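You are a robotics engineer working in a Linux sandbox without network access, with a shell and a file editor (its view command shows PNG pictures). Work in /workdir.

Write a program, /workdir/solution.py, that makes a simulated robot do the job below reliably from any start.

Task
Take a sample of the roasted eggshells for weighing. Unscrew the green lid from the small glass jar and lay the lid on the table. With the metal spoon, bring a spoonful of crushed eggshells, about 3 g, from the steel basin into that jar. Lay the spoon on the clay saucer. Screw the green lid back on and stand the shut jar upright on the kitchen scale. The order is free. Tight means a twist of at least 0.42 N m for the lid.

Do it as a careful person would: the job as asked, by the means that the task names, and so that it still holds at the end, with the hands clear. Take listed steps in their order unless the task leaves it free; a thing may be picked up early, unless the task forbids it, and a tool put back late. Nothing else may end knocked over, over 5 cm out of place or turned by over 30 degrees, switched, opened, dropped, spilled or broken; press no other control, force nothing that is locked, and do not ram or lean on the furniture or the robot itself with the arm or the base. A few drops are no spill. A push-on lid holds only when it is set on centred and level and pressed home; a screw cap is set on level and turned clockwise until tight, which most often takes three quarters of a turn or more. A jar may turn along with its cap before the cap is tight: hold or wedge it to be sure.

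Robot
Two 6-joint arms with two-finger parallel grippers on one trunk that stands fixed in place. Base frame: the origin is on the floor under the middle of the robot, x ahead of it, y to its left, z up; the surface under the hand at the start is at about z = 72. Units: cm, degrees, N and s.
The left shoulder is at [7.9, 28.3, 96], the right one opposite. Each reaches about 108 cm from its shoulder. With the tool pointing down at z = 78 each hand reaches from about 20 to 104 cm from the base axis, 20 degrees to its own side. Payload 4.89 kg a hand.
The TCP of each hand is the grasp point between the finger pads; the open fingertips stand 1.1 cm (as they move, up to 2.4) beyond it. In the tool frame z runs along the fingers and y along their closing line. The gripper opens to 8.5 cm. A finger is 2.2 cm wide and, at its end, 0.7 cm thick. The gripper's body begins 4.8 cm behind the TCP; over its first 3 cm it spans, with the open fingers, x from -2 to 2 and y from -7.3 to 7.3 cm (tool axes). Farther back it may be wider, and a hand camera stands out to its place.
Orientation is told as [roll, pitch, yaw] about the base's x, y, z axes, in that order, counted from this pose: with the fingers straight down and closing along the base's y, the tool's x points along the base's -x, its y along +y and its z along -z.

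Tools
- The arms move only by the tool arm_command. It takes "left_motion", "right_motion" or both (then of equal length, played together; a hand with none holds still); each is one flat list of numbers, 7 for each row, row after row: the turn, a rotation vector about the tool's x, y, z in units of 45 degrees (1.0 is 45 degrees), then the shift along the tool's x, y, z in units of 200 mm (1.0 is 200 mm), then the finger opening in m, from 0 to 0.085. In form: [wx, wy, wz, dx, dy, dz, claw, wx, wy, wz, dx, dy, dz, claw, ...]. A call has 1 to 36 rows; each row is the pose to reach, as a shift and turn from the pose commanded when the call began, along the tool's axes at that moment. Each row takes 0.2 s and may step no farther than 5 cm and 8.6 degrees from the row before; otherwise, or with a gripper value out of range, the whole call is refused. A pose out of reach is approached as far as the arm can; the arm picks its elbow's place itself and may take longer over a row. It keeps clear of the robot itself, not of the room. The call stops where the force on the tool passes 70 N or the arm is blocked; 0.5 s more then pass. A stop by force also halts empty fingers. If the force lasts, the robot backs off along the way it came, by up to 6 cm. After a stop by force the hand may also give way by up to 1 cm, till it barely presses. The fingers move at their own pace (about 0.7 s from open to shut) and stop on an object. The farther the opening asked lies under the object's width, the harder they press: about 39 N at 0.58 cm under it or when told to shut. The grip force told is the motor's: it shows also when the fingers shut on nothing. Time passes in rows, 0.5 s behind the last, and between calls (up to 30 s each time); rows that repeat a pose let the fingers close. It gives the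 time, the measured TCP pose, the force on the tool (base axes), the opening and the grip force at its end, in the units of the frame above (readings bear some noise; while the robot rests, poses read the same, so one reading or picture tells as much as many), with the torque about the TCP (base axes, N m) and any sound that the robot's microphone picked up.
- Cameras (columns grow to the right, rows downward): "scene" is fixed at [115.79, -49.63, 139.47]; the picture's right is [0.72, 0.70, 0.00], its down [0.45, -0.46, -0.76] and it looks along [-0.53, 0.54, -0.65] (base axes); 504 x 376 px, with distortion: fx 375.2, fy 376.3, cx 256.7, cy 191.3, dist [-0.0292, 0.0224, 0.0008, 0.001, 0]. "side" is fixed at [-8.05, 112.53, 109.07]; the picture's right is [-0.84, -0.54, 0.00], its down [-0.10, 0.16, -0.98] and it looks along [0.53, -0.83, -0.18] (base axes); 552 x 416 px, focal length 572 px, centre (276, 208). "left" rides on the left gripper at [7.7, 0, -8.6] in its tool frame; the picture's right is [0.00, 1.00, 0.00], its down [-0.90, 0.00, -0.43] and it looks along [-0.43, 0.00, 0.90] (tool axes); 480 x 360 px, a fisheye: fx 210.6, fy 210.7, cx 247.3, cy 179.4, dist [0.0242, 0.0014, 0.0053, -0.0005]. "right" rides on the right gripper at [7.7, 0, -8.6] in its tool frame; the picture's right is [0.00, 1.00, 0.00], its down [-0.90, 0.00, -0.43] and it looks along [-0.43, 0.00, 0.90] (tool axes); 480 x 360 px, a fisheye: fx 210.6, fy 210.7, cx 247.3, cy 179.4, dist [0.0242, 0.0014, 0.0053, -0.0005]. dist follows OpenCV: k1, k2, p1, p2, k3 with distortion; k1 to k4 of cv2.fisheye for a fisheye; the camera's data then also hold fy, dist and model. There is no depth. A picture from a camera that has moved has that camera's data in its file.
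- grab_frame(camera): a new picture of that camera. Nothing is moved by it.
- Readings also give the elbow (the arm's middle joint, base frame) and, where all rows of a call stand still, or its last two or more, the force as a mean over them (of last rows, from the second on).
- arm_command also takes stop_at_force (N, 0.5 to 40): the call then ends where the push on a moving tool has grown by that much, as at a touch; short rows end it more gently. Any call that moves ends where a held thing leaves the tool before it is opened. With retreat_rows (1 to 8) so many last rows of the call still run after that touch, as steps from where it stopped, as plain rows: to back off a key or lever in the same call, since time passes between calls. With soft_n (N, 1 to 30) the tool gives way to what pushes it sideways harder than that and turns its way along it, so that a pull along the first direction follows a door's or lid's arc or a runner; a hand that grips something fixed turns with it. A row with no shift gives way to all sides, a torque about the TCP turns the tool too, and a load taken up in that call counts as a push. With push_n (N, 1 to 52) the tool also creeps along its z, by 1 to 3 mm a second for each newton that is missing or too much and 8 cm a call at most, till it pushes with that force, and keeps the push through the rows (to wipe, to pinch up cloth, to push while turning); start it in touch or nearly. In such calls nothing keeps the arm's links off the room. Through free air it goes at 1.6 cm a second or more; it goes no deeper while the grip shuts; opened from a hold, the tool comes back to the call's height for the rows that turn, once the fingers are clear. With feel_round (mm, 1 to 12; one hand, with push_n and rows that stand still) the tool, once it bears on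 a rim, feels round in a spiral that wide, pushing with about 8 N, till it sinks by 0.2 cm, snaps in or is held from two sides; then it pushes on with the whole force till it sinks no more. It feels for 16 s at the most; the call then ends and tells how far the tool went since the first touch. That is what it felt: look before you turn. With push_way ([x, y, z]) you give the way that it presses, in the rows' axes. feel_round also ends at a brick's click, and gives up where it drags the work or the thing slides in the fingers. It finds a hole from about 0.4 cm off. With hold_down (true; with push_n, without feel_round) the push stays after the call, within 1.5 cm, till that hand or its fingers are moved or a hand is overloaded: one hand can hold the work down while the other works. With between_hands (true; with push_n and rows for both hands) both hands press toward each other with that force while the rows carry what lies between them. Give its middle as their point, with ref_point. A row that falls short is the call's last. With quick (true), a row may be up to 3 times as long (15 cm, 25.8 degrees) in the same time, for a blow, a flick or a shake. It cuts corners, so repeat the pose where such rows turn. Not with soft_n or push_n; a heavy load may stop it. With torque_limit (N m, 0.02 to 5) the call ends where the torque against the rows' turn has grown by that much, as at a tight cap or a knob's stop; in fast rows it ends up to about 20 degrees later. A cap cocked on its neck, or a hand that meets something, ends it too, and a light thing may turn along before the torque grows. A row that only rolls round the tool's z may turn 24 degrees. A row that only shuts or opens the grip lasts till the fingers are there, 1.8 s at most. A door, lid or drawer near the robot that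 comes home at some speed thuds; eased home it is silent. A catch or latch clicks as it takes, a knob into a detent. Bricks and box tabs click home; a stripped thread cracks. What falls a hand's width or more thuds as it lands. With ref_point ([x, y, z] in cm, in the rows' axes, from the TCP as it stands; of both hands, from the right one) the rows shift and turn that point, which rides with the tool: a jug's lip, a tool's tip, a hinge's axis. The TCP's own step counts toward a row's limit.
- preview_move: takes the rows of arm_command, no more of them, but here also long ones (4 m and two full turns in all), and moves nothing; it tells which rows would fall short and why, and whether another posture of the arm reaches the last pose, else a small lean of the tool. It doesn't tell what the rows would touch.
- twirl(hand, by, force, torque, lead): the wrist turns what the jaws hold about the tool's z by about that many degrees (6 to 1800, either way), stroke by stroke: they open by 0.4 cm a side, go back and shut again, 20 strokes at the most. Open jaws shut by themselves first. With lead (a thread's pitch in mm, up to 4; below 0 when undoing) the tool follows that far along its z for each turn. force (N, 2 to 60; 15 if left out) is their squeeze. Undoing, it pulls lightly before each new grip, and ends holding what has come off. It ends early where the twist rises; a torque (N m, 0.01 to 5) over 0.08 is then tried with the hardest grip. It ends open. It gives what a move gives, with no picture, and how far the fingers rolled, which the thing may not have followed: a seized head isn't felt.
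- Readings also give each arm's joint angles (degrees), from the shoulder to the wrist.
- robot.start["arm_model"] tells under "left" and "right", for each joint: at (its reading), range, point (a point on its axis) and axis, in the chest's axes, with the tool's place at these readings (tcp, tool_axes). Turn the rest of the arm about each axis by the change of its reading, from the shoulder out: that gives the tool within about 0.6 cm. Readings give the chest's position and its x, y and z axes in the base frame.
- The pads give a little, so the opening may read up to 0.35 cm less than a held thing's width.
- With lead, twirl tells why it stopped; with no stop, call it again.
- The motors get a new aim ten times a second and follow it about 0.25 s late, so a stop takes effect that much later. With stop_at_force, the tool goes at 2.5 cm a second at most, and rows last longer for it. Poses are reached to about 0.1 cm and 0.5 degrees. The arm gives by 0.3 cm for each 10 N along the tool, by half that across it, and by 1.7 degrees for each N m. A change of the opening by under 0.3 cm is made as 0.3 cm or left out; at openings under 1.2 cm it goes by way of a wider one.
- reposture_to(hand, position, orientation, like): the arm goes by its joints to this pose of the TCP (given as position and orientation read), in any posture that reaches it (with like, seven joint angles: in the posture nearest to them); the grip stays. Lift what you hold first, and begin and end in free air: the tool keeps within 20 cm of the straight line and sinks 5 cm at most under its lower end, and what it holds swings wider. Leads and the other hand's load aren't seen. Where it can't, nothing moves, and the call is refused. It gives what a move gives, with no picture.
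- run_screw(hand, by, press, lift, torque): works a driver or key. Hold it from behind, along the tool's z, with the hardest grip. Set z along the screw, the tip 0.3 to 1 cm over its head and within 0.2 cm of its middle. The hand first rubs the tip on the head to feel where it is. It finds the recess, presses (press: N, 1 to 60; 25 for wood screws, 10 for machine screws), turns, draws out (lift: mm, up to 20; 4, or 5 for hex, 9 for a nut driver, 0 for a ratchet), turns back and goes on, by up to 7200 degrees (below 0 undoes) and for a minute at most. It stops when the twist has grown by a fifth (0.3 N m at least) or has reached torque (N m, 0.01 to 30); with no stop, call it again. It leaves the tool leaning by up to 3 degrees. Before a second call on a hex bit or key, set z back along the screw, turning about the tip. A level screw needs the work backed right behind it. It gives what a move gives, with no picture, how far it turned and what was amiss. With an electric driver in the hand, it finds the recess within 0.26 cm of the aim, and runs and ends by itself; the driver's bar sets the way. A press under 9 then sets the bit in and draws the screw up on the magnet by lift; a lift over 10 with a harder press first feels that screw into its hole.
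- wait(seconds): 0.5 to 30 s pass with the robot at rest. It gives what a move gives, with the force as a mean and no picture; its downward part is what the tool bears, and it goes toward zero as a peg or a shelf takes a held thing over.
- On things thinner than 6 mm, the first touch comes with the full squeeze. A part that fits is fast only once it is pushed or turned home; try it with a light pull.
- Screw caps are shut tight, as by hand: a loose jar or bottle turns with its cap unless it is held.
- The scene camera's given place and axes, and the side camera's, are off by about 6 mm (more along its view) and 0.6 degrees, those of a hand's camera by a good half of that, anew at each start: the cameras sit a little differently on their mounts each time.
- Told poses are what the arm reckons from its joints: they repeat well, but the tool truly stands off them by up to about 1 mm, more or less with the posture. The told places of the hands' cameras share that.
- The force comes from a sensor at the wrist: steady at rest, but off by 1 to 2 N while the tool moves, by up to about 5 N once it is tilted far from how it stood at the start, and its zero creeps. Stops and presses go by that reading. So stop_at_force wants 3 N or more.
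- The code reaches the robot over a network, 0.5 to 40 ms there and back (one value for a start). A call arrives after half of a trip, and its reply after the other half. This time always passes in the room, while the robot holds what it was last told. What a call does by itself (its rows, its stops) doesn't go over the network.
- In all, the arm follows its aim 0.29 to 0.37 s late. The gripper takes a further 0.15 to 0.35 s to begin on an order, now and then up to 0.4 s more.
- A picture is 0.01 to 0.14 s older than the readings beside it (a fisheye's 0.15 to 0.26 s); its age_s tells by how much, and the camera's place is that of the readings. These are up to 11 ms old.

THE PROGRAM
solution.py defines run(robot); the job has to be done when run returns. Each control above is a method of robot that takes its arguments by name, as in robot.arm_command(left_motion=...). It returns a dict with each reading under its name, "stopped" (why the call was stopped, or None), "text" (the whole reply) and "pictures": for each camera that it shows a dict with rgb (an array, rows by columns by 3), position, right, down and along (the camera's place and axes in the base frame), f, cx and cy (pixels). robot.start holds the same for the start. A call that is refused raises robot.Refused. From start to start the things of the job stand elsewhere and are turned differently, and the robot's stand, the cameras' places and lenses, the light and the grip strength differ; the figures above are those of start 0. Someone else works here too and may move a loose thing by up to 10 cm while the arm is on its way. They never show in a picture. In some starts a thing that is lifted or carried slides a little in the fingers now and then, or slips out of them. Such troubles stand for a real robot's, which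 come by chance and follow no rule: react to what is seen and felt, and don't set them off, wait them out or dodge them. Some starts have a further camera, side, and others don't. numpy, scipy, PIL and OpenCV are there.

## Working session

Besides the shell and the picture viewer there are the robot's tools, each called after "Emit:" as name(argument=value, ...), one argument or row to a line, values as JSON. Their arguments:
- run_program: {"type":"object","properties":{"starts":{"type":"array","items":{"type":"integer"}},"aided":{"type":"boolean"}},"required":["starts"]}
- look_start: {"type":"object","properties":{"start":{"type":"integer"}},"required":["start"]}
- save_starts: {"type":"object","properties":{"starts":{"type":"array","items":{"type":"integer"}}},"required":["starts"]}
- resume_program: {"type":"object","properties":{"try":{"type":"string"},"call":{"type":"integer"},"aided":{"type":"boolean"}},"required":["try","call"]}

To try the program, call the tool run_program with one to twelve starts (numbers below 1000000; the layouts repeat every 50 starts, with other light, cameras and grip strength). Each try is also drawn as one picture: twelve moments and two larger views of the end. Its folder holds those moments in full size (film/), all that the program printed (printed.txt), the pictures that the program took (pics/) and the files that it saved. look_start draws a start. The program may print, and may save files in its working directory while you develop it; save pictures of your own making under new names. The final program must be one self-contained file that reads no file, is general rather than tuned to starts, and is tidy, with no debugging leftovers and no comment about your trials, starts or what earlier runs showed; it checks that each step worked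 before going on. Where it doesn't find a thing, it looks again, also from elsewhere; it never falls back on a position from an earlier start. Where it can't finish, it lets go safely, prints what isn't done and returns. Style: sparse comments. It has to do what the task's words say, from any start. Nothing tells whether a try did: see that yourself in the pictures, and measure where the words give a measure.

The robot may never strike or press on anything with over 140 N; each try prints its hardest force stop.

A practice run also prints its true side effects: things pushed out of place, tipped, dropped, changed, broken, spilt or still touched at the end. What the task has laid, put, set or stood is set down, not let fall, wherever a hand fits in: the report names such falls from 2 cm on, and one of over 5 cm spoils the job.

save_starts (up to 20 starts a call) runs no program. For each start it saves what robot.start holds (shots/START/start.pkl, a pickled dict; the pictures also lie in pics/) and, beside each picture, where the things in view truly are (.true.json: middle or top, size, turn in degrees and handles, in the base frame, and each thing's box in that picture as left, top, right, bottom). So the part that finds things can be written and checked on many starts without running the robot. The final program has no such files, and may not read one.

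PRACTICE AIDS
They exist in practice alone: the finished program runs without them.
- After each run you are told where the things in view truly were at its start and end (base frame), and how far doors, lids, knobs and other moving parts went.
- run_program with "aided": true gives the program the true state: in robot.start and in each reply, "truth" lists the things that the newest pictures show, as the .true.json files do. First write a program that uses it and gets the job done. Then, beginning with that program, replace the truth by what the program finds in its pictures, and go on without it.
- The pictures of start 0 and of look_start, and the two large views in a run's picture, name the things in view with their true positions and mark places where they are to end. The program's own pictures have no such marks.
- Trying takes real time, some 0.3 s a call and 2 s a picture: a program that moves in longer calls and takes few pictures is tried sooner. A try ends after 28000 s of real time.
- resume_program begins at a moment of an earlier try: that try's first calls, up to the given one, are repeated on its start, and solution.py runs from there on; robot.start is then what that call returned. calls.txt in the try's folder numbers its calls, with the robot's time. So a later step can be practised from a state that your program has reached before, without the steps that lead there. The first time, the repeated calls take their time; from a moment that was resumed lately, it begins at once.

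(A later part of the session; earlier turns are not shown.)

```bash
    count = int(np.ceil(max(np.linalg.norm(change[:3]) / step, np.linalg.norm(change[3:]) / turn, 1)))
    return list(np.linspace(start, end, count + 1)[1:])


def through(poses, **limits):
    return [pose for start, end in zip(poses, poses[1:]) for pose in line(start, end, **limits)]


class Hand:
    def __init__(self, robot, name):
        self.robot, self.name, self.reading = robot, name, robot.start
        self.aim = np.zeros(6)
        self.aim = self.pose
        self.claw = OPEN
        self.load = None
        self.camera_shift = None

    def read(self, key):
        return np.asarray(self.reading[f'{self.name}_{key}'], float)

    @property
    def pose(self):
        roll, pitch, yaw = self.read('orientation')
        return vec(*self.read('position'), wrap(yaw, self.aim[3]), pitch, roll)

    def miss(self, poses):
        change = poses - self.pose
        return np.linalg.norm(change[..., :3], axis=-1) + 0.15 * np.linalg.norm(wrap(change[..., 3:]), axis=-1)

    def rows(self, path):
        axes, rows = tool_axes(self.aim), []
        for pose in path:
            turn = Rotation.from_matrix(axes.T @ tool_axes(pose)).as_rotvec() / (np.pi / 4)
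            rows += [*turn, *(pose[:3] - self.aim[:3]) @ axes / 20, self.claw / 100]
        return {f'{self.name}_motion': [float(value) for value in rows]}

    def play(self, path, **options):
        """Follows the poses; returns why it ended early, or None."""
        for first in range(0, len(path), 36):
            part = path[first:first + 36]
            self.reading = self.robot.arm_command(**self.rows(part), **options)
            if self.reading['stopped'] or self.miss(part[-1]) > 0.9:
                passed = np.array(through([self.aim, *part], step=0.02, turn=0.15))
                self.aim = passed[self.miss(passed).argmin()]
                if self.miss(self.aim) > 0.4 or 'stop_at_force' not in options:
                    self.aim = self.pose
                return self.reading['stopped'] or 'it fell short'
            self.aim = part[-1]
        return None

    def follow(self, path, **options):
        reason = self.play(path, **options)
        if reason:
            raise Setback(f'the {self.name} arm stopped: {reason}')

    def goal(self, place=None, yaw=None, pitch=None):
        return vec(*(self.aim[:3] if place is None else place), self.aim[3] if yaw is None else yaw,
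                   self.aim[4] if pitch is None else pitch, 0)

    def move(self, place=None, yaw=None, pitch=None, step=4.0, turn=7.5, **options):
        self.follow(line(self.aim, self.goal(place, yaw, pitch), step, turn), **options)

    def route(self, goal, height=CRUISE):
        """Up to a height that clears the jar, across, and down; a short hop goes straight."""
        if apart(goal, self.aim) < 2 and np.abs(goal - self.aim)[3:].max() < 15:
            return [self.aim, goal]
        return [self.aim, *(vec(*at(end, max(end[2], height)), *end[3:]) for end in (self.aim, goal)), goal]

    def travel(self, place, yaw=None, pitch=None, height=CRUISE):
        self.follow(through(self.route(self.goal(place, yaw, pitch), height), step=3.0 if self.load else 4.0))

    def reaches(self, goal):
        path = through(self.route(goal), step=15, turn=40)
        return 'fall short' not in self.robot.preview_move(**self.rows(path))['text']

    def touch(self, expected, force=3.5, step=0.3):
        """Goes down till it meets something; returns how far over the expected height that was."""
        for _ in range(3):
            before = self.aim[2]
            self.play(line(self.aim, self.goal(at(self.aim, expected - 0.7)), step), stop_at_force=force)
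            if self.aim[2] < expected + 0.3 or before - self.aim[2] < 0.15:
                break
        return self.aim[2] - expected

    def grip(self, opening):
        self.claw = opening
        self.play([self.aim])
        return float(self.read('width'))

    def grasp(self, thing, widths):
        if not widths[0] < self.grip(0) < widths[1]:
            raise Setback(f'the fingers missed the {thing}')
        self.load = thing

    def release(self, opening=OPEN):
        self.load = None
        self.grip(opening)

    def rise(self, height=CRUISE):
        if self.aim[2] < height:
            self.play(line(self.aim, self.goal(at(self.aim, height)), 3.0))

    def rest(self):
        self.reading = self.robot.wait(seconds=0.5)
        return self.read('mean force')

    def look(self):
        self.rest()
        if self.miss(self.aim) > 0.2:
            self.aim = self.pose
        shift = 0.0 if self.camera_shift is None else tool_axes(self.pose) @ self.camera_shift
        return View(self.robot.grab_frame(camera=self.name)['pictures'][self.name], shift)


E
cat > src/d_job.py <<'E'
# ---------------------------------------------------------------- the job

# Where each hand looks from: x, y, z and pitch.
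LOOKOUTS = {
    'left': [(66, 28, 102, 5), (52, 32, 98, 20), (54, 8, 98, 20), (48, 48, 98, 20), (66, 8, 102, 15),
             (42, 18, 96, 15), (52, -14, 100, 20)],
    'right': [(64, -28, 100, 12), (52, -24, 100, 20), (74, -34, 102, 15), (54, -42, 100, 20), (56, -4, 100, 15)],
}
RIGHT_ASIDE = vec(48, -68, 102)
STEADY_YAW, STEADY_PITCH = 90.0, -60.0
STROKE_FROM, STROKE_TO = -135.0, -45.0
STROKE_RISE = 0.1


class Job:
    def __init__(self, robot):
        self.robot = robot
        self.left, self.right = Hand(robot, 'left'), Hand(robot, 'right')
        self.shoulder = at(robot.start['arm_model']['left']['point'][0], 0)
        self.basin = self.pan = self.saucer = self.spoon = self.jar = self.lid = None
        self.steadied = False
        self.spoon_offset, self.spoon_lean = np.zeros(3), 0.0
        self.spoon_laden = False
        self.skim_depth, self.scoops = 1.15, 0

    # ------------------------------------------------------------ finding things

    def search(self, hand, shape, name, height, near):
        """Looks from one place after another, the nearest first, till the thing is plainly seen."""
        best = None
        for post in sorted(LOOKOUTS[hand.name], key=lambda post: apart(post, near)):
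            if not hand.reaches(hand.goal(post[:3], 0, post[3])):
                continue
            hand.travel(post[:3], 0, post[3], height=96)
            view = hand.look()
            seen = find(view, shape, at(view.position, height), 22 if shape is SPOON else 32)
            if seen and (best is None or seen.score > best.score):
                best = seen
            if best and best.score > shape.least + 0.07:
                break
        if best is None:
            raise Setback(f'the {name} is not to be seen')
        return best

    def survey(self):
        scale = self.search(self.right, SCALE, 'scale', TABLE, LOOKOUTS['right'][0])
        self.pan = scale.place + 1.8 * way(scale.yaw)  # the display takes up the near end
        self.saucer = self.search(self.right, SAUCER, 'saucer', TABLE, self.right.aim).place
        self.right.travel(RIGHT_ASIDE, 0, 0)
        self.basin = self.search(self.left, BASIN, 'basin', TABLE, LOOKOUTS['left'][0]).place
        self.spoon = self.search(self.left, SPOON, 'spoon', TABLE, LOOKOUTS['left'][1])
        self.jar = self.search(self.left, LID, 'jar', JAR_TOP, LOOKOUTS['left'][2]).place

    def calibrate(self, hand, lid):
        """The lid must come out at one place however the wrist is turned: that gives the camera's offset."""
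        sides, points, yaw = [], [], hand.aim[3]
        for turn in (45, -45, 0):
            hand.move(yaw=yaw + turn, turn=20)
            seen = find(hand.look(), LID, lid, 2.5)
            if seen is None:
                return
            sides.append(np.hstack([np.eye(3, 2), -tool_axes(hand.pose)]))
            points.append(seen.fitted - lid[2] * UP)
        solution, misfit = np.linalg.lstsq(np.vstack(sides), np.concatenate(points), rcond=None)[:2]
        if misfit.sum() < 0.1:
            hand.camera_shift = solution[2:]

    def hover_over_lid(self, hand, place, yaw_for=lambda place: 0.0):
        """Brings the open hand over the lid, wherever that now is; returns the middle of its top."""
        for _ in range(7):
            hand.travel(place + 4.5 * UP, yaw_for(place), 0)
            seen = find(hand.look(), LID, place, 12)
            if seen is None:
                seen = self.search(hand, LID, 'lid', place[2], place)
            elif hand.camera_shift is None and apart(seen.place, place) < 1.5:
                self.calibrate(hand, seen.place)
            elif apart(seen.place, place) < 0.8:
                return seen.place
            place = seen.place
        raise Setback('the lid could not be located')

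    # ------------------------------------------------------------ the jar

    def work_place(self):
        """Beside the basin, with room behind the jar for the right hand."""
        places = [at(self.basin, JAR_TOP) - 25.2 * way(angle) for angle in (31, 22, 12, 2)]
        return max(places, key=lambda place: min(11, gap_between(self.saucer, [place, place - 17 * way(STEADY_YAW)])))

    def clear_work_place(self):
        place = self.work_place()
        self.jar = self.hover_over_lid(self.left, self.jar)
        if gap_between(self.spoon_span(12), [place, place - 25 * way(STEADY_YAW)]) < 13:
            self.shift_spoon()

    def carry_jar(self, hand, goal, by=()):
        for _ in range(3):
            self.jar = self.hover_over_lid(hand, self.jar)
            if apart(self.jar, goal) < 1.2:
                return
            hand.move(self.jar + 3 * UP)
            hand.move(self.jar + 0.1 * UP, stop_at_force=5)
            hand.grasp('jar', LID_WIDTHS)
            stops = [at(place, JAR_TOP + 3.8) for place in (self.jar, *by, goal)] + [goal + 1.2 * UP]
            hand.follow(through([hand.aim, *map(hand.goal, stops)], step=2.0))
            if hand.touch(goal[2] + 0.1, force=4) > 1:
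                raise Setback('something is under the jar')
            hand.release()
            self.jar = goal
        raise Setback('the jar does not stay where it is put')

    def steady_jar(self):
        self.carry_jar(self.left, self.work_place())
        self.left.move(self.jar + 9 * UP, -90)
        right, jar = self.right, self.jar

        def behind(distance, z=TABLE + 5.5):
            return at(jar, z) - distance * way(STEADY_YAW)

        def check_jar(slack):
            seen = find(self.left.look(), LID, jar, 12)
            if seen is None or apart(seen.place, jar) > slack:
                raise Setback('the jar has moved')
            self.jar = seen.place

        right.travel(behind(12, 94), STEADY_YAW, STEADY_PITCH)
        self.steadied = True
        try:
            right.move(behind(5, TABLE + 10))
            check_jar(0.5)
            right.move(behind(4), stop_at_force=5)
            check_jar(0.5)
            # The jar is almost as wide as the open fingers: a light pinch with their tips centres it first.
            right.move(behind(2.4), step=0.5, stop_at_force=5)
            right.grip(7.9)
            right.grip(OPEN)
            right.move(behind(1.0), step=0.4, stop_at_force=6)
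            if not 7.9 < right.grip(0) < 8.45:
                raise Setback('the fingers missed the jar')
            check_jar(0.9)
        except Setback:
            self.let_go_of_jar()
            self.saucer = self.search(right, SAUCER, 'saucer', TABLE, self.saucer).place
            right.travel(RIGHT_ASIDE, 0, 0)
            raise
        self.jar = self.hover_over_lid(self.left, self.jar, lambda place: -90.0)

    def let_go_of_jar(self):
        if self.steadied:
            self.right.release()
            self.right.play(line(self.right.aim, self.right.goal(self.right.aim[:3] - 3.5 * way(STEADY_YAW)), 0.6))
            self.right.rise(94)
            self.steadied = False

    def weigh_jar(self):
        self.let_go_of_jar()
        self.left.travel(at(self.basin + vec(-30, 15, 0), 98), -90, 0)
        try:
            self.carry_jar(self.right, at(self.pan, JAR_TOP + SCALE_HEIGHT), [vec(self.basin[0] - 21, self.pan[1])])
        except Setback:
            self.jar = at(self.right.aim, JAR_TOP + SCALE_HEIGHT * (apart(self.right.aim, self.pan) < 11))
            raise

    # ------------------------------------------------------------ the lid

    def unscrew(self, lid):
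        left, grip = self.left, lid + 0.1 * UP
        left.move(lid + 3 * UP, STROKE_FROM, 0)
        left.move(grip, stop_at_force=5)
        for _ in range(10):
            slack = left.rest()[2]
            left.grasp('screwed lid', LID_WIDTHS)
            grip = grip + STROKE_RISE * UP
            left.move(grip, STROKE_TO)
            for pull in (0.4, 0.8):
                left.move(grip + pull * UP, step=0.2)
                if left.rest()[2] < slack - 2.5:
                    break
            else:
                left.load = 'lid'
                return left.move(at(grip, JAR_TOP + 2.5), step=0.5, stop_at_force=8)
            left.move(grip)
            left.release()
            left.move(yaw=STROKE_FROM, turn=20)
        raise Setback('the lid does not come off')

    def lid_yaw(self, place):
        return wrap(bearing(self.jar - place))

    def lay_lid(self):
        def room(place):
            return min(10, gap_between(place, self.spoon_span(8)), apart(place, self.saucer) - 6)

        spots = [at(self.jar, TABLE + LID_HEIGHT) + distance * way(angle)
                 for distance in (16, 21) for angle in (195, 175, 215, 155, 135)]
        self.lid = max(spots, key=room)
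        self.left.travel(self.lid + 1.8 * UP, self.lid_yaw(self.lid), 0, height=JAR_TOP + 2.5)
        self.left.touch(self.lid[2] + 0.1)
        self.left.release()

    def open_jar(self):
        self.left.travel(self.jar + 4.5 * UP, STROKE_FROM, 0)
        seen = find(self.left.look(), LID, self.jar, 3)
        if seen:
            self.unscrew(seen.place if apart(seen.place, self.jar) > 0.3 else self.jar)
            self.lay_lid()
        else:
            self.lid = self.search(self.left, LID, 'lid', TABLE + LID_HEIGHT, self.jar).place
        self.lid = self.hover_over_lid(self.left, self.lid, self.lid_yaw)

    def set_lid_on(self):
        left = self.left
        self.lid = self.hover_over_lid(left, self.lid, self.lid_yaw)
        left.move(self.lid + 3 * UP)
        left.move(self.lid + 0.3 * UP, stop_at_force=5)
        left.grasp('lid', LID_WIDTHS)
        left.travel(self.jar + 2.5 * UP, STROKE_TO, 0, height=JAR_TOP + 3.5)
        for shift in (0, 0.25, -0.25, 0.5, -0.5):
            left.move(self.jar + 1.9 * UP + shift * way(STROKE_TO))
            if left.touch(JAR_TOP + 0.7, force=5, step=0.15) < 0.35:
                break
            left.rise(JAR_TOP + 1.9)
        else:
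            raise Setback('the lid does not go over the neck')
        if left.read('width') < LID_WIDTHS[0]:
            raise Setback('the lid has left the fingers')
        left.release()

    def screw_tight(self):
        """Returns how far the lid turned before it was tight."""
        left = self.left
        for stroke in range(9):
            grip = self.jar + 0.4 * UP
            left.move(yaw=STROKE_TO, turn=20)
            left.move(grip, pitch=0)
            slack = left.read('wrist_torque')[2]
            left.grasp('screwed lid', LID_WIDTHS)
            if left.play(line(left.aim, left.goal(grip - STROKE_RISE * UP, STROKE_FROM), turn=5), torque_limit=0.35):
                for _ in range(8):
                    if left.read('wrist_torque')[2] - slack > TIGHT:
                        left.move(yaw=left.aim[3] + 1)
                        left.release()
                        return stroke * (STROKE_TO - STROKE_FROM) + STROKE_TO - left.aim[3]
                    left.move(yaw=left.aim[3] - 3)
            left.release()
        return 0

    def shut_jar(self):
        if self.lid is None:
            self.open_jar()
        try:
            self.set_lid_on()
        finally:
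            self.lid = None
        if self.screw_tight() < 150:
            raise Setback('the lid has not taken its thread')
        self.left.move(self.jar + 4.5 * UP)
        seen = find(self.left.look(), LID, self.jar, 3)
        if seen is None or np.linalg.norm(seen.fitted - self.jar) > 0.6:
            raise Setback('the lid does not sit home')

    # ------------------------------------------------------------ the spoon

    def spoon_span(self, behind):
        return [self.spoon.place + distance * way(self.spoon.yaw) for distance in (-behind, SPOON_TIP[0])]

    def left_yaw(self, yaw, place):
        """The same turn, counted within the range of the wrist."""
        return wrap(yaw, bearing(place - self.shoulder) + 15)

    def spoon_stance(self, lean):
        """A yaw at which the hand can reach the handle; a leaning hand needs its camera over the bowl."""
        for turn in (180, 0) if lean == 0 else (180,):
            yaw = self.left_yaw(self.spoon.yaw + turn, self.spoon.place)
            if self.left.reaches(self.left.goal(self.spoon.place + 2 * UP, yaw, lean)):
                return yaw
        return None

    def take_spoon(self, lean, forward=0.0):
        """Returns False if the handle is out of reach with that lean."""
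        left, height = self.left, CRUISE
        for _ in range(8):
            yaw = self.spoon_stance(lean)
            if yaw is None:
                return False
            left.travel(at(self.spoon.place, height), yaw, lean)
            seen = find(left.look(), SPOON, self.spoon.place, 12)
            there = seen and apart(seen.place, self.spoon.place) < 1.5 and abs(wrap(seen.yaw - self.spoon.yaw)) < 8
            self.spoon = seen or self.search(left, SPOON, 'spoon', TABLE, self.spoon.place)
            if there and height < CRUISE:
                break
            height = TABLE + 6.5 if there else CRUISE
        else:
            raise Setback('the spoon could not be located')
        fingertips_down = TABLE + 2.35 + lean / 120
        left.claw = 0.0
        left.move(at(self.spoon.place + forward * way(self.spoon.yaw), TABLE + 5),
                  yaw + wrap(2 * (self.spoon.yaw - yaw)) / 2, step=0.3)
        # A spoon that lies askew would roll over in the grip: press its handle level first.
        left.touch(fingertips_down + 1.0 + 0.14 * forward)
        left.move(left.aim[:3] + 0.5 * UP, step=0.25)
        left.grip(2.4)
        if left.touch(fingertips_down) > 0.5:
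            raise Setback('the fingers do not get down beside the handle')
        left.move(left.aim[:3] + 0.15 * UP)
        left.grasp('spoon', HANDLE_WIDTHS)
        self.spoon_offset = (at(left.pose, TABLE) - forward * way(self.spoon.yaw) - left.pose[:3]) @ tool_axes(left.pose)
        self.spoon_lean, self.spoon_turn = lean, 180 * round((left.aim[3] - self.spoon.yaw) / 180)
        left.move(left.aim[:3] + 4 * UP, step=1.5)
        return True

    def spoon_pose(self, point, heading, dip, local=SPOON_TIP):
        """The hand's pose that brings a point of the held spoon, by default its tip, to a place."""
        pose = vec(0, 0, 0, self.left_yaw(heading + self.spoon_turn, point), self.spoon_lean - dip, 0)
        pose[:3] = point - turned([heading, dip, 0]) @ local - tool_axes(pose) @ self.spoon_offset
        return pose

    def lay_spoon(self, pose):
        self.left.travel(pose[:3] + 2 * UP, *pose[3:5])
        self.left.touch(pose[2])
        self.left.release(2.4)
        self.left.move(self.left.aim[:3] + 4 * UP, step=1.5)
        self.left.claw = OPEN
        self.left.rise()

    def park_spoon(self):
        heading = 75.0
        others = [place for place in (self.jar, self.lid) if place is not None]

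        def room(place):
            span = [place - 7 * way(heading), place + 13 * way(heading)]
            return min(11, *(gap_between(other, span) for other in others))

        place = max((self.basin + vec(-30, y, 0) for y in (8, 13, 18)), key=room)
        self.spoon = Sighting(place, heading, 0, place)
        self.lay_spoon(self.spoon_pose(place, heading, 0, np.zeros(3)))

    def shift_spoon(self):
        if not self.take_spoon(0):
            raise Setback('the spoon is out of reach')
        self.park_spoon()

    def take_spoon_leaning(self, forward=0.0):
        if not self.take_spoon(SPOON_LEAN, forward):
            self.shift_spoon()
            if not self.take_spoon(SPOON_LEAN, forward):
                raise Setback('the spoon is out of reach')

    def put_spoon_away(self):
        left, middle = self.left, vec(6.2, 0, 0)
        self.right.travel(RIGHT_ASIDE, 0, 0, height=98)
        self.take_spoon_leaning(forward=2.0)

        def resting_pose():
            outward = bearing(self.saucer - self.shoulder)
            for turn in (45, 70, 30, 100, -30, -60):
                pose = self.spoon_pose(at(self.saucer, TABLE + 1.3), outward + turn, 7, middle)
                if left.reaches(pose):
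                    return pose
            raise Setback('the saucer is out of reach')

        height = 11
        for _ in range(6):
            pose = resting_pose()
            left.travel(pose[:3] + height * UP, *pose[3:5])
            seen = find(left.look(), SAUCER, self.saucer, 13)
            if seen is None and height > 4:
                self.park_spoon()
                self.saucer = self.search(self.right, SAUCER, 'saucer', TABLE, self.saucer).place
                raise Setback('the saucer has moved')
            there = seen and apart(seen.place, self.saucer) < 1.5
            self.saucer = seen.place if seen else self.saucer
            if there and height == 4:
                break
            height = 4 if there else 11
        pose = resting_pose()
        self.lay_spoon(pose)
        self.spoon = (find(left.look(), SPOON, self.saucer + 1.7 * UP, 15)
                      or self.search(left, SPOON, 'spoon', TABLE, self.saucer))
        if apart(self.spoon.place + middle[0] * way(self.spoon.yaw), self.saucer) > 3:
            raise Setback('the spoon is not on the saucer')

    # ------------------------------------------------------------ the sample

    def sweep(self, *stations, step=2.5):
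        """Leads the spoon's tip through stations, each a place and the spoon's dip."""
        tip = self.left.aim[:3] + tool_axes(self.left.aim) @ self.spoon_offset
        dip = self.spoon_lean - self.left.aim[4]
        tip += turned([SCOOP_HEADING, dip, 0]) @ SPOON_TIP
        path = through([vec(*place, dip) for place, dip in ((tip, dip), *stations)], step=step, turn=7)
        self.left.follow([self.spoon_pose(station[:3], SCOOP_HEADING, station[3]) for station in path])

    def over_heap(self, z=HEAP_TOP + 6.5):
        return at(self.basin, z) - 7 * way(SCOOP_HEADING - 15)

    def inspect_spoon(self):
        """Finds how the spoon sits in the fingers now; returns the grams on it."""
        self.sweep((self.over_heap(), -12))
        view, hand = self.left.look(), self.left.pose
        expected = vec(*hand[:3] + tool_axes(hand) @ self.spoon_offset, hand[3] + 180, self.spoon_lean - hand[4], 0)
        pose, score = refine(view, HELD_SPOON, expected, vec(0.4, 0.4, 0.05, 1.5, 3, 0))
        self.spoon_offset, self.spoon_lean = (pose[:3] - hand[:3]) @ tool_axes(hand), pose[4] + hand[4]
        if score < 0.25 or abs(self.spoon_lean - SPOON_LEAN) > 15 or self.left.read('width') < HANDLE_WIDTHS[0]:
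            raise Setback('the spoon has turned in the fingers')
        return grams_on_spoon(view, pose)

    def scoop(self, depth):
        spot = self.basin - 7 * way(SCOOP_HEADING - (0, 50, 25)[self.scoops % 3])
        self.scoops += 1

        def sunk(ahead, by):
            place = spot + ahead * way(SCOOP_HEADING)
            return at(place, HEAP_TOP - HEAP_SLOPE * apart(place, self.basin) - by)

        self.spoon_laden = True
        self.sweep((sunk(-2.3, -3), 35))
        self.sweep((sunk(-1, depth), 35), (sunk(1, depth), 20), (sunk(1.5, -2), 5),
                   (self.over_heap(), -5), (self.over_heap(), -25), step=1.3)

    def tip_back(self):
        place = self.over_heap(HEAP_TOP) - 3 * way(SCOOP_HEADING)
        self.sweep((place + 2 * UP, 30), (place, 92), (place, 92))
        self.spoon_laden = False
        self.sweep((self.over_heap(), 30))

    def measure_out(self, have):
        """Scoops till the spoon holds what the sample still lacks."""
        depth_per_gram = 0.13
        grams = self.inspect_spoon()
        for attempt in range(16):
            slack = 0.05 * max(0, attempt - 7)
            if have + grams > MOST_SAMPLE + slack:
                self.tip_back()
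                grams = self.inspect_spoon()
            self.scoop(self.skim_depth + depth_per_gram * (SAMPLE - have - grams))
            grams = self.inspect_spoon()
            self.skim_depth += 0.6 * depth_per_gram * np.clip(SAMPLE - have - grams, -3, 3)
            if LEAST_SAMPLE - slack <= have + grams <= MOST_SAMPLE + slack:
                return grams
        raise Setback('no spoonful of the right size was got')

    def pour(self):
        mouth = self.jar - 0.5 * way(SCOOP_HEADING)
        self.sweep((mouth + 6 * UP, -10), (mouth + 3 * UP, 10), (mouth + 0.5 * UP, 40), step=1.8)
        self.sweep((mouth - 0.8 * UP, 60), *[(mouth - 0.8 * UP, 95)] * 3)
        self.sweep((mouth + 5 * UP, 80), (mouth + 9 * UP, 30))

    def look_into_jar(self):
        self.left.travel(at(self.jar, CRUISE) - 3.3 * way(90), -90, 25)
        return grams_in_jar(self.left.look(), self.jar)

    def fill_jar(self):
        have = self.look_into_jar() if self.scoops else 0.0
        if have > 1.8:
            return
        self.take_spoon_leaning()
        pose = self.spoon_pose(self.over_heap(), SCOOP_HEADING, 0)
        self.left.travel(pose[:3], *pose[3:5], height=CRUISE + 2)
        self.measure_out(have)
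        for _ in range(3):
            self.pour()
            if self.inspect_spoon() < 0.6:
                break
        self.spoon_laden = False
        self.park_spoon()
        if self.look_into_jar() < 1.5:
            raise Setback('too little has come into the jar')

    # ------------------------------------------------------------ the whole

    def free_hands(self):
        """Sets down what a hand still carries and lifts it clear; the steadied jar stays held."""
        for hand in [self.left] if self.steadied else [self.left, self.right]:
            hand.rest()
            held = hand.load if hand.read('width') > 0.15 else None
            if held == 'spoon':
                if self.spoon_laden:
                    self.sweep((self.over_heap(), 0))
                    self.tip_back()
                self.park_spoon()
            elif held == 'lid':
                self.lay_lid()
            elif held == 'jar':
                hand.touch(JAR_TOP + 0.1, force=4)
            if hand.claw < OPEN:
                hand.release(min(OPEN, hand.read('width') + 1.5))
            hand.rise()
            hand.release()

    def attempt(self, name, step, tries=5):
        for _ in range(tries):
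            try:
                step()
                return True
            except (Setback, self.robot.Refused) as trouble:
                print(f'Trying to {name}: {trouble}.')
            for _ in range(2):
                try:
                    self.free_hands()
                    break
                except (Setback, self.robot.Refused) as trouble:
                    print(f'Freeing the hands: {trouble}.')
        return False

    def run(self):
        steps = [('find the things', self.survey),
                 ('make room beside the basin', self.clear_work_place),
                 ('steady the jar', self.steady_jar),
                 ('take the lid off', self.open_jar),
                 ('spoon the sample into the jar', self.fill_jar),
                 ('screw the lid on', self.shut_jar),
                 ('stand the jar on the scale', self.weigh_jar),
                 ('lay the spoon on the saucer', self.put_spoon_away)]
        while steps and self.attempt(*steps[0]):
            steps.pop(0)
        self.let_go_of_jar()
        self.left.rise(CRUISE + 6)
        print('Not done: ' + '; '.join(name for name, _ in steps) + '.' if steps else 'Done.')


def run(robot):
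    Job(robot).run()
E
cat > src/z_dev.py <<'E'


# ======== development logging
import pickle, traceback, sys
np.set_printoptions(precision=2, suppress=True, linewidth=220)
class Spy:
    def __init__(s, robot): s.r = robot; s.start = robot.start; s.Refused = robot.Refused; s.n = 0; s.last = robot.start; s.truth = None
    def __getattr__(s, name):
        def call(**kw):
            r = getattr(s.r, name)(**kw); s.n += 1
            who = [f.name for f in traceback.extract_stack() if f.name in Job.__dict__ and f.name not in ('run','attempt')]
            tag = f'{s.n} ' + '>'.join(who[-2:])
            if name == 'grab_frame':
                d = dict(r['pictures'][kw['camera']]); h = getattr(JOB, kw['camera'])
                d.update(pose={'left': JOB.left.pose, 'right': JOB.right.pose}, truth=r.get('truth'), shift=h.camera_shift, hand=h.name, jar=JOB.jar, held=(JOB.spoon_offset, JOB.spoon_lean))
                s.truth = r.get('truth')
                if not getattr(s.r, 'mock', False): pickle.dump(d, open(f'p{s.n:03d}_{who[-1] if who else "end"}.pkl', 'wb'))
                print(tag, 'PIC')
            elif name == 'preview_move':
                if 'fall short' in r['text']: print(tag, 'PREVIEW', r['text'][:140])
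            else:
                s.last = r
                if name == 'arm_command':
                    h = 'left' if 'left_motion' in kw else 'right'
                    x = [l[:170] for l in r['text'].split('\n') if not l.startswith(('left_', 'right_', 'time', 'chest', 'truth'))]
                    print(tag, 't', r['time'], h[0], r[h+'_position'], r[h+'_orientation'], 'F', r[h+'_contact_force'], 'Tz', r[h+'_wrist_torque'][2], 'w', r[h+'_width'], r[h+'_finger_force'], *(['!!', x] if x else []))
            return r
        return call
def _true(name):
    for t in SPY.truth or []:
        if t['name'] == name and not (name == 'lid' and t['size'][0] > 9): return t
_find, _gs, _gj, _refine = find, grams_on_spoon, grams_in_jar, refine
def find(view, shape, around, reach):
    s = _find(view, shape, around, reach)
    name = [n for k, n in ((LID, 'lid'), (SPOON, 'spoon'), (SCALE, 'kitchen scale'), (BASIN, 'steel basin'), (SAUCER, 'plant saucer')) if k.points is shape.points][0]
    t = _true(name); x = ''
    if t:
        c = vec(*t['centre']) - (3*way(t['yaw']) if name == 'spoon' else 0)
        x = f"TRUE {c} yaw {t['yaw']} tilt {t['tilt']}" + (f" ERR {(s.place-c)[:2]}" if s else '')
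    print('    FIND', name, s and f'{s.place} yaw {s.yaw:.1f} score {s.score:.2f} z {s.fitted[2]:.2f}', x)
    return s
def refine(view, shape, pose, spread):
    r = _refine(view, shape, pose, spread)
    if shape is HELD_SPOON:
        t = _true('spoon'); print('    HELD', r[0], 'change', r[0]-pose, 'score %.2f' % r[1], 'mid', r[0][:3]+turned(r[0][3:])@vec(3,0,.9), t and (t['centre'], t['yaw'], t['tilt']))
    return r
def grams_on_spoon(view, pose):
    g = _gs(view, pose); print('    GRAMS spoon %.2f skim %.2f' % (g, JOB.skim_depth)); return g
def grams_in_jar(view, jar):
    g = _gj(view, jar); print('    GRAMS jar %.2f' % g); return g
def run(robot):
    global JOB, SPY
    SPY = Spy(robot); JOB = Job(SPY); JOB.run()
    if JOB.pan is not None:
        JOB.left.travel(vec(50, 20, 100), -90, 0); JOB.right.travel(at(JOB.pan - vec(9, 0, 0), 92), 0, 0, height=98); JOB.right.look()
E
cat > build.sh <<'E'
#!/bin/bash
cd /workdir/dev/src
cat a_base.py b_vision.py c_hand.py d_job.py > ../clean.py
if [ "$1" = dev ]; then cat ../clean.py z_dev.py > /workdir/solution.py; else cp ../clean.py /workdir/solution.py; fi
E
chmod +x build.sh; sed -i 's/self.spoon_offset, self.spoon_lean = np.zeros(3), 0.0/self.spoon_offset, self.spoon_lean, self.spoon_turn = np.zeros(3), 0.0, 180/' src/d_job.py; ./build.sh dev; wc ../solution.py
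```

```text
  978  4804 43258 ../solution.py
```

```bash
cd /workdir/dev; ls; wc -l src/*; cat build.sh; cat src/a_base.py src/b_vision.py
```

```text
build.sh
cam.py
clean.py
common.py
e1.py
e2.py
e3.py
e4.py
e5.py
e6.py
e7.py
e8.py
f0.pk
f1.pk
fing.py
fing2.py
heap.py
lay.py
lay2.py
lib0.py
lib1.py
m.png
m2.png
m_left0.png
m_right0.png
m_scene0.png
m_scene1.png
m_side0.png
mont.py
o1.txt
o2.txt
spgeo.py
src
t.py
vfeat.py
vneg.py
vs.py
vt.py
   71 src/a_base.py
  209 src/b_vision.py
  122 src/c_hand.py
  521 src/d_job.py
   55 src/z_dev.py
  978 total
#!/bin/bash
cd /workdir/dev/src
cat a_base.py b_vision.py c_hand.py d_job.py > ../clean.py
if [ "$1" = dev ]; then cat ../clean.py z_dev.py > /workdir/solution.py; else cp ../clean.py /workdir/solution.py; fi
"""Spoon a 3 g sample of eggshells into the small jar, shut it and stand it on the scale.

The left hand works the lid and the spoon; the right one steadies the jar and takes it to the scale.
Lengths are in cm and angles in degrees, in the base frame. A pose is [x, y, z, yaw, pitch, roll].
"""
from collections import namedtuple

import cv2
import numpy as np
from scipy import ndimage
from scipy.spatial.transform import Rotation

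TABLE = 72.0
JAR_HEIGHT = 11.1
JAR_TOP = TABLE + JAR_HEIGHT
LID_HEIGHT = 1.5
SCALE_HEIGHT = 1.8
HEAP_TOP, HEAP_SLOPE = TABLE + 14.85, 0.425
CRUISE = JAR_TOP + 5

OPEN = 8.5
LID_WIDTHS = (6.6, 7.5)
HANDLE_WIDTHS = (0.6, 1.3)
SPOON_LEAN = 30.0
SPOON_TIP = np.array([12.45, 0.0, 1.25])
SCOOP_HEADING = 30.0

SAMPLE, LEAST_SAMPLE, MOST_SAMPLE = 3.2, 2.75, 3.65  # g
TIGHT = 0.7  # N m

UP = np.array([0.0, 0.0, 1.0])


def vec(*values):
    return np.array(values, float)


def at(point, z):
    return vec(point[0], point[1], z)


def way(angle):
    return vec(np.cos(np.radians(angle)), np.sin(np.radians(angle)), 0)


def bearing(vector):
    return np.degrees(np.arctan2(vector[1], vector[0]))


def apart(a, b):
    return np.hypot(a[0] - b[0], a[1] - b[1])


def gap_between(first, second):
    """The least level distance between two points or segments."""
    a, b = (np.linspace(ends[0], ends[-1], 30)[:, :2] for ends in map(np.atleast_2d, (first, second)))
    return np.linalg.norm(a[:, None] - b, axis=-1).min()


def wrap(angle, about=0.0):
    return (angle - about + 180) % 360 - 180 + about


def turned(angles):
    return Rotation.from_euler('ZYX', angles, degrees=True).as_matrix()


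def tool_axes(pose):
    return turned(pose[3:]) * [-1, 1, -1]


# ---------------------------------------------------------------- seeing

# Half the outline of the open gripper in its camera, in focal lengths from the picture's centre.
GRIPPER = np.array([(0, .55), (.3, .57), (.35, .5), (.3, .25), (.33, .13), (.48, .16), (.6, .34),
                    (.8, .35), (1, .66), (1, 1), (0, 1)])

Cues = namedtuple('Cues', 'light warmth seen')
Shape = namedtuple('Shape', 'points normals edge turns cell least parts', defaults=[1])
Sighting = namedtuple('Sighting', 'place yaw score fitted')


class View:
    """A picture from a hand's fisheye camera."""

    def __init__(self, picture, shift=0.0):
        self.rgb = np.asarray(picture['rgb'], np.float32)
        self.position = np.asarray(picture['position'], float) + shift
        self.axes = np.array([picture[key] for key in ('right', 'down', 'along')], float)
        self.focal = vec(picture['f'], picture['fy'])
        self.centre = vec(picture['cx'], picture['cy'])
        self.lens = [*picture['dist'][3::-1], 1]
        seen = np.zeros(self.rgb.shape[:2], np.float32)
        cv2.circle(seen, self.centre.astype(int).tolist(), int(1.13 * self.focal[0]), 1, -1)
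        for side in (-1, 1):
            cv2.fillPoly(seen, [np.int32(self.centre + GRIPPER * [side, 1] * self.focal)], 0)
        smooth = cv2.GaussianBlur(self.rgb, (0, 0), 0.6) + 8
        self.cues = np.dstack([np.log(smooth.mean(2)), np.log(smooth[..., 0] / smooth[..., 1]), seen])

    def project(self, points):
        local = (points - self.position) @ self.axes.T
        radius = np.hypot(local[..., :1], local[..., 1:2]) + 1e-9
        angle = np.arctan2(radius, local[..., 2:])
        return self.centre + self.focal * local[..., :2] / radius * angle * np.polyval(self.lens, angle ** 2)

    def sample(self, image, points):
        where = np.moveaxis(self.project(points)[..., ::-1], -1, 0)
        return np.array([ndimage.map_coordinates(layer, where, order=1) for layer in np.moveaxis(image, -1, 0)])


def soft(value, scale):
    return value / (np.abs(value) + scale)


def ramp(value, low, high):
    return np.clip((value - low) / (high - low), 0, 1)


def spoon_edge(inner, outer, across):
    dimmest, wood = np.minimum(outer.light, across.light), np.minimum(outer.warmth, across.warmth)
    contrast = np.maximum(dimmest - inner.light, (inner.light - np.maximum(outer.light, across.light)) / 2)
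    by_light = ramp(inner.warmth, 0.45, 0.25) * soft(np.maximum(contrast, 0), 0.25)
    by_colour = soft(np.maximum(wood - inner.warmth, -0.015), 0.07)
    return np.clip(np.maximum(wood / 0.15, dimmest - 4.3), 0.3, 1) * (by_light + by_colour) / 2


def steel_edge(inner, outer, across):
    grey = ramp(inner.warmth, 0.55, 0.35) * ramp(inner.warmth, -0.3, -0.15)
    contrast = soft(outer.warmth - inner.warmth, 0.08) + soft(np.abs(outer.light - inner.light), 0.3)
    return np.clip(outer.warmth / 0.12, 0.3, 1) * grey * contrast / 2


def dark_edge(inner, outer, across):
    change = outer.light - inner.light
    return soft(np.maximum(change, -change / 3) + 2 * np.maximum(outer.warmth - inner.warmth, 0), 0.8)


def green_edge(inner, outer, across):
    return ramp(inner.warmth, 0, -0.25) * soft(np.maximum(outer.warmth - inner.warmth, 0), 0.7)


def clay_edge(inner, outer, across):
    return np.clip(outer.warmth / 0.1, 0.3, 1) * soft(inner.warmth - outer.warmth, 0.15)


def circle(radius, height, count):
    normals = np.array([way(angle) for angle in np.arange(count) * 360 / count])
    return radius * normals + height * UP, normals


def rectangle(length, width, height):
    points, normals = [], []
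    for angle, depth, side in zip(range(0, 360, 90), [length, width] * 2, [width, length] * 2):
        for along in np.linspace(2 - side / 2, side / 2 - 2, 10):
            points.append(at(way(angle) * depth / 2 + way(angle + 90) * along, height))
            normals.append(way(angle))
    return np.array(points), np.array(normals)


def spoon_outline():
    """Handle, then bowl, as it lies; the origin is on the table under the place to grip."""
    handle = [(x, np.interp(x, [-6, -4, 0, 5.5], [.5, .55, .48, .29]), np.interp(x, [-6.4, 0, 5], [.2, .9, 1.6]))
              for x in np.linspace(-5.6, 5.4, 11)]
    bowl = [(9.45 - 3 * np.cos(a), 1.92 * np.sin(a) * (1 + 0.1 * np.cos(a)), SPOON_TIP[2])
            for a in np.radians(np.linspace(33, 173, 11))]
    sides = []
    for points in (np.array(handle), np.array(bowl)):
        normals = np.cross(UP, np.gradient(points, axis=0))
        normals /= np.linalg.norm(normals, axis=1, keepdims=True)
        sides += [np.stack([points, normals]) * [1, side, 1] for side in (-1, 1)]
    return np.concatenate(sides, axis=1)


SPOON = Shape(*spoon_outline(), spoon_edge, range(0, 360, 3), cell=0.25, least=0.24, parts=2)
HELD_SPOON = SPOON._replace(edge=dark_edge)
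SCALE = Shape(*rectangle(22, 17, SCALE_HEIGHT), steel_edge, range(-90, 90, 3), cell=0.4, least=0.38)
BASIN = Shape(*circle(17.9, 10.0, 90), steel_edge, [0], cell=0.4, least=0.3)
SAUCER = Shape(*circle(7.45, 2.7, 48), clay_edge, [0], cell=0.35, least=0.28)
LID = Shape(*circle(3.55, 0, 48), green_edge, [0], cell=0.3, least=0.3)


def probes(shape, gap):
    """For each point of the outline: just inside, just outside, and outside on the other side."""
    room = np.abs(shape.points[:, 1:2]) + np.abs(shape.normals[:, :1])
    outer = shape.points + gap * shape.normals
    return np.array([shape.points - np.minimum(gap, room) * shape.normals, outer, outer * [1, -1, 1]])


def match(view, shape, poses, gap):
    points = np.einsum('kij,spj->spki', turned(poses[:, 3:]), probes(shape, gap)) + poses[:, :3]
    inner, outer, across = (Cues(*cues) for cues in np.swapaxes(view.sample(view.cues, points), 0, 1))
    seen = inner.seen * outer.seen
    return (seen * shape.edge(inner, outer, across)).sum(0) / np.maximum(seen.sum(0), 0.75 * len(seen))


def refine(view, shape, pose, spread):
    """Cross-entropy search for the pose near the given one at which the outline fits best."""
    random = np.random.default_rng(0)
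    finest = max(0.1, np.linalg.norm(view.position - pose[:3]) / 170)
    mean, scatter = np.zeros(6), np.eye(6)
    for gap in np.geomspace(max(0.4, finest), finest, 14):
        tries = random.multivariate_normal(mean, scatter, 300)
        scores = match(view, shape, pose + tries * spread, gap) - 0.003 * (tries ** 2).sum(1)
        best = tries[np.argsort(scores)[-40:]]
        mean, scatter = best.mean(0), 0.9 * np.cov(best.T) + 0.2 * scatter
    return pose + mean * spread, scores.max()


def scan(view, shape, around, reach):
    """The best fit of the outline on a grid of places and turns round a point."""
    cell = shape.cell
    half, rim = int(reach / cell), int(np.hypot(*shape.points.T[:2]).max() / cell) + 3
    axis = np.arange(-half - rim, half + rim + 1) * cell
    grid = around + np.stack(np.broadcast_arrays(axis[:, None], axis, 0), -1)
    cues = view.sample(view.cues, grid + shape.points[:, 2].mean() * UP)
    places = grid[rim:-rim, rim:-rim]
    off_robot = places[..., 0] > 25

    def shifted(offset):
        i, j = rim + np.rint(offset[:2] / cell).astype(int)
        return Cues(*cues[:, i:i + 2 * half + 1, j:j + 2 * half + 1])

    def support(part):
        total = count = 0
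        for points in part:
            inner, outer, across = map(shifted, points)
            seen = inner.seen * outer.seen
            total, count = total + seen * shape.edge(inner, outer, across), count + seen
        return np.maximum(total, 0) / np.maximum(count, 0.75 * len(part))

    best, pose = 0, None
    parts = np.array_split(np.swapaxes(probes(shape, 1.5 * cell), 0, 1), shape.parts)
    for yaw in shape.turns:
        supports = [support(part @ turned([yaw, 0, 0]).T) for part in parts]
        scores = off_robot * np.prod(supports, axis=0) ** (1 / shape.parts)
        index = np.unravel_index(scores.argmax(), scores.shape)
        if scores[index] > best:
            best, pose = scores[index], vec(*places[index], yaw, 0, 0)
    return pose, best


def find(view, shape, around, reach):
    pose, score = scan(view, shape, around, reach)
    if score < shape.least:
        return None
    spread = vec(0.4, 0.4, 0.5, 0, 0, 0) if len(shape.turns) == 1 else vec(0.3, 0.3, 0, 2, 0, 0)
    pose, _ = refine(view, shape, pose, spread)
    ray = pose[:3] + shape.points[:, 2].mean() * UP - view.position
    return Sighting(pose[:3] + ray * (around[2] - pose[2]) / ray[2], pose[3], score, pose[:3])


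FLAKE_GRAMS_PER_CM2 = 0.62


def patch(view, pose, middle, size, cell):
    """Local coordinates and colours of a square patch that lies level in a thing's frame."""
    x, y = np.meshgrid(*[np.arange(-size / 2, size / 2, cell)] * 2)
    points = pose[:3] + (middle + np.dstack([x, y, 0 * x])) @ turned(pose[3:]).T
    return x, y, view.sample(view.rgb, points)


def grams_on_spoon(view, pose):
    """Flakes are as white as the heap behind them; their mirror images in the bowl are dimmer."""
    cell = 0.04
    x, y, colour = patch(view, pose, vec(9.45, 0, SPOON_TIP[2]), 8, cell)
    radius = np.hypot(x / 3, y / (1.92 * (1 - x / 30)))
    white = colour.min(0)
    flakes = (white > 0.88 * np.percentile(white[radius > 1.15], 90)) & (radius < 0.95)
    flakes = cv2.morphologyEx(np.uint8(flakes), cv2.MORPH_OPEN, cv2.getStructuringElement(cv2.MORPH_ELLIPSE, (9, 9)))
    return flakes.sum() * cell ** 2 * FLAKE_GRAMS_PER_CM2


def grams_in_jar(view, jar):
    """Flakes, lit or shaded, lack the green of the jar's bottom."""
    cell = 0.05
    x, y, colour = patch(view, vec(*at(jar, TABLE), 0, 0, 0), 0.8 * UP, 8, cell)
    green = (colour[1] - colour[0])[np.hypot(x, y) < 3.4]
    return (green < np.percentile(green, 70) / 2).sum() * cell ** 2 * FLAKE_GRAMS_PER_CM2
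```

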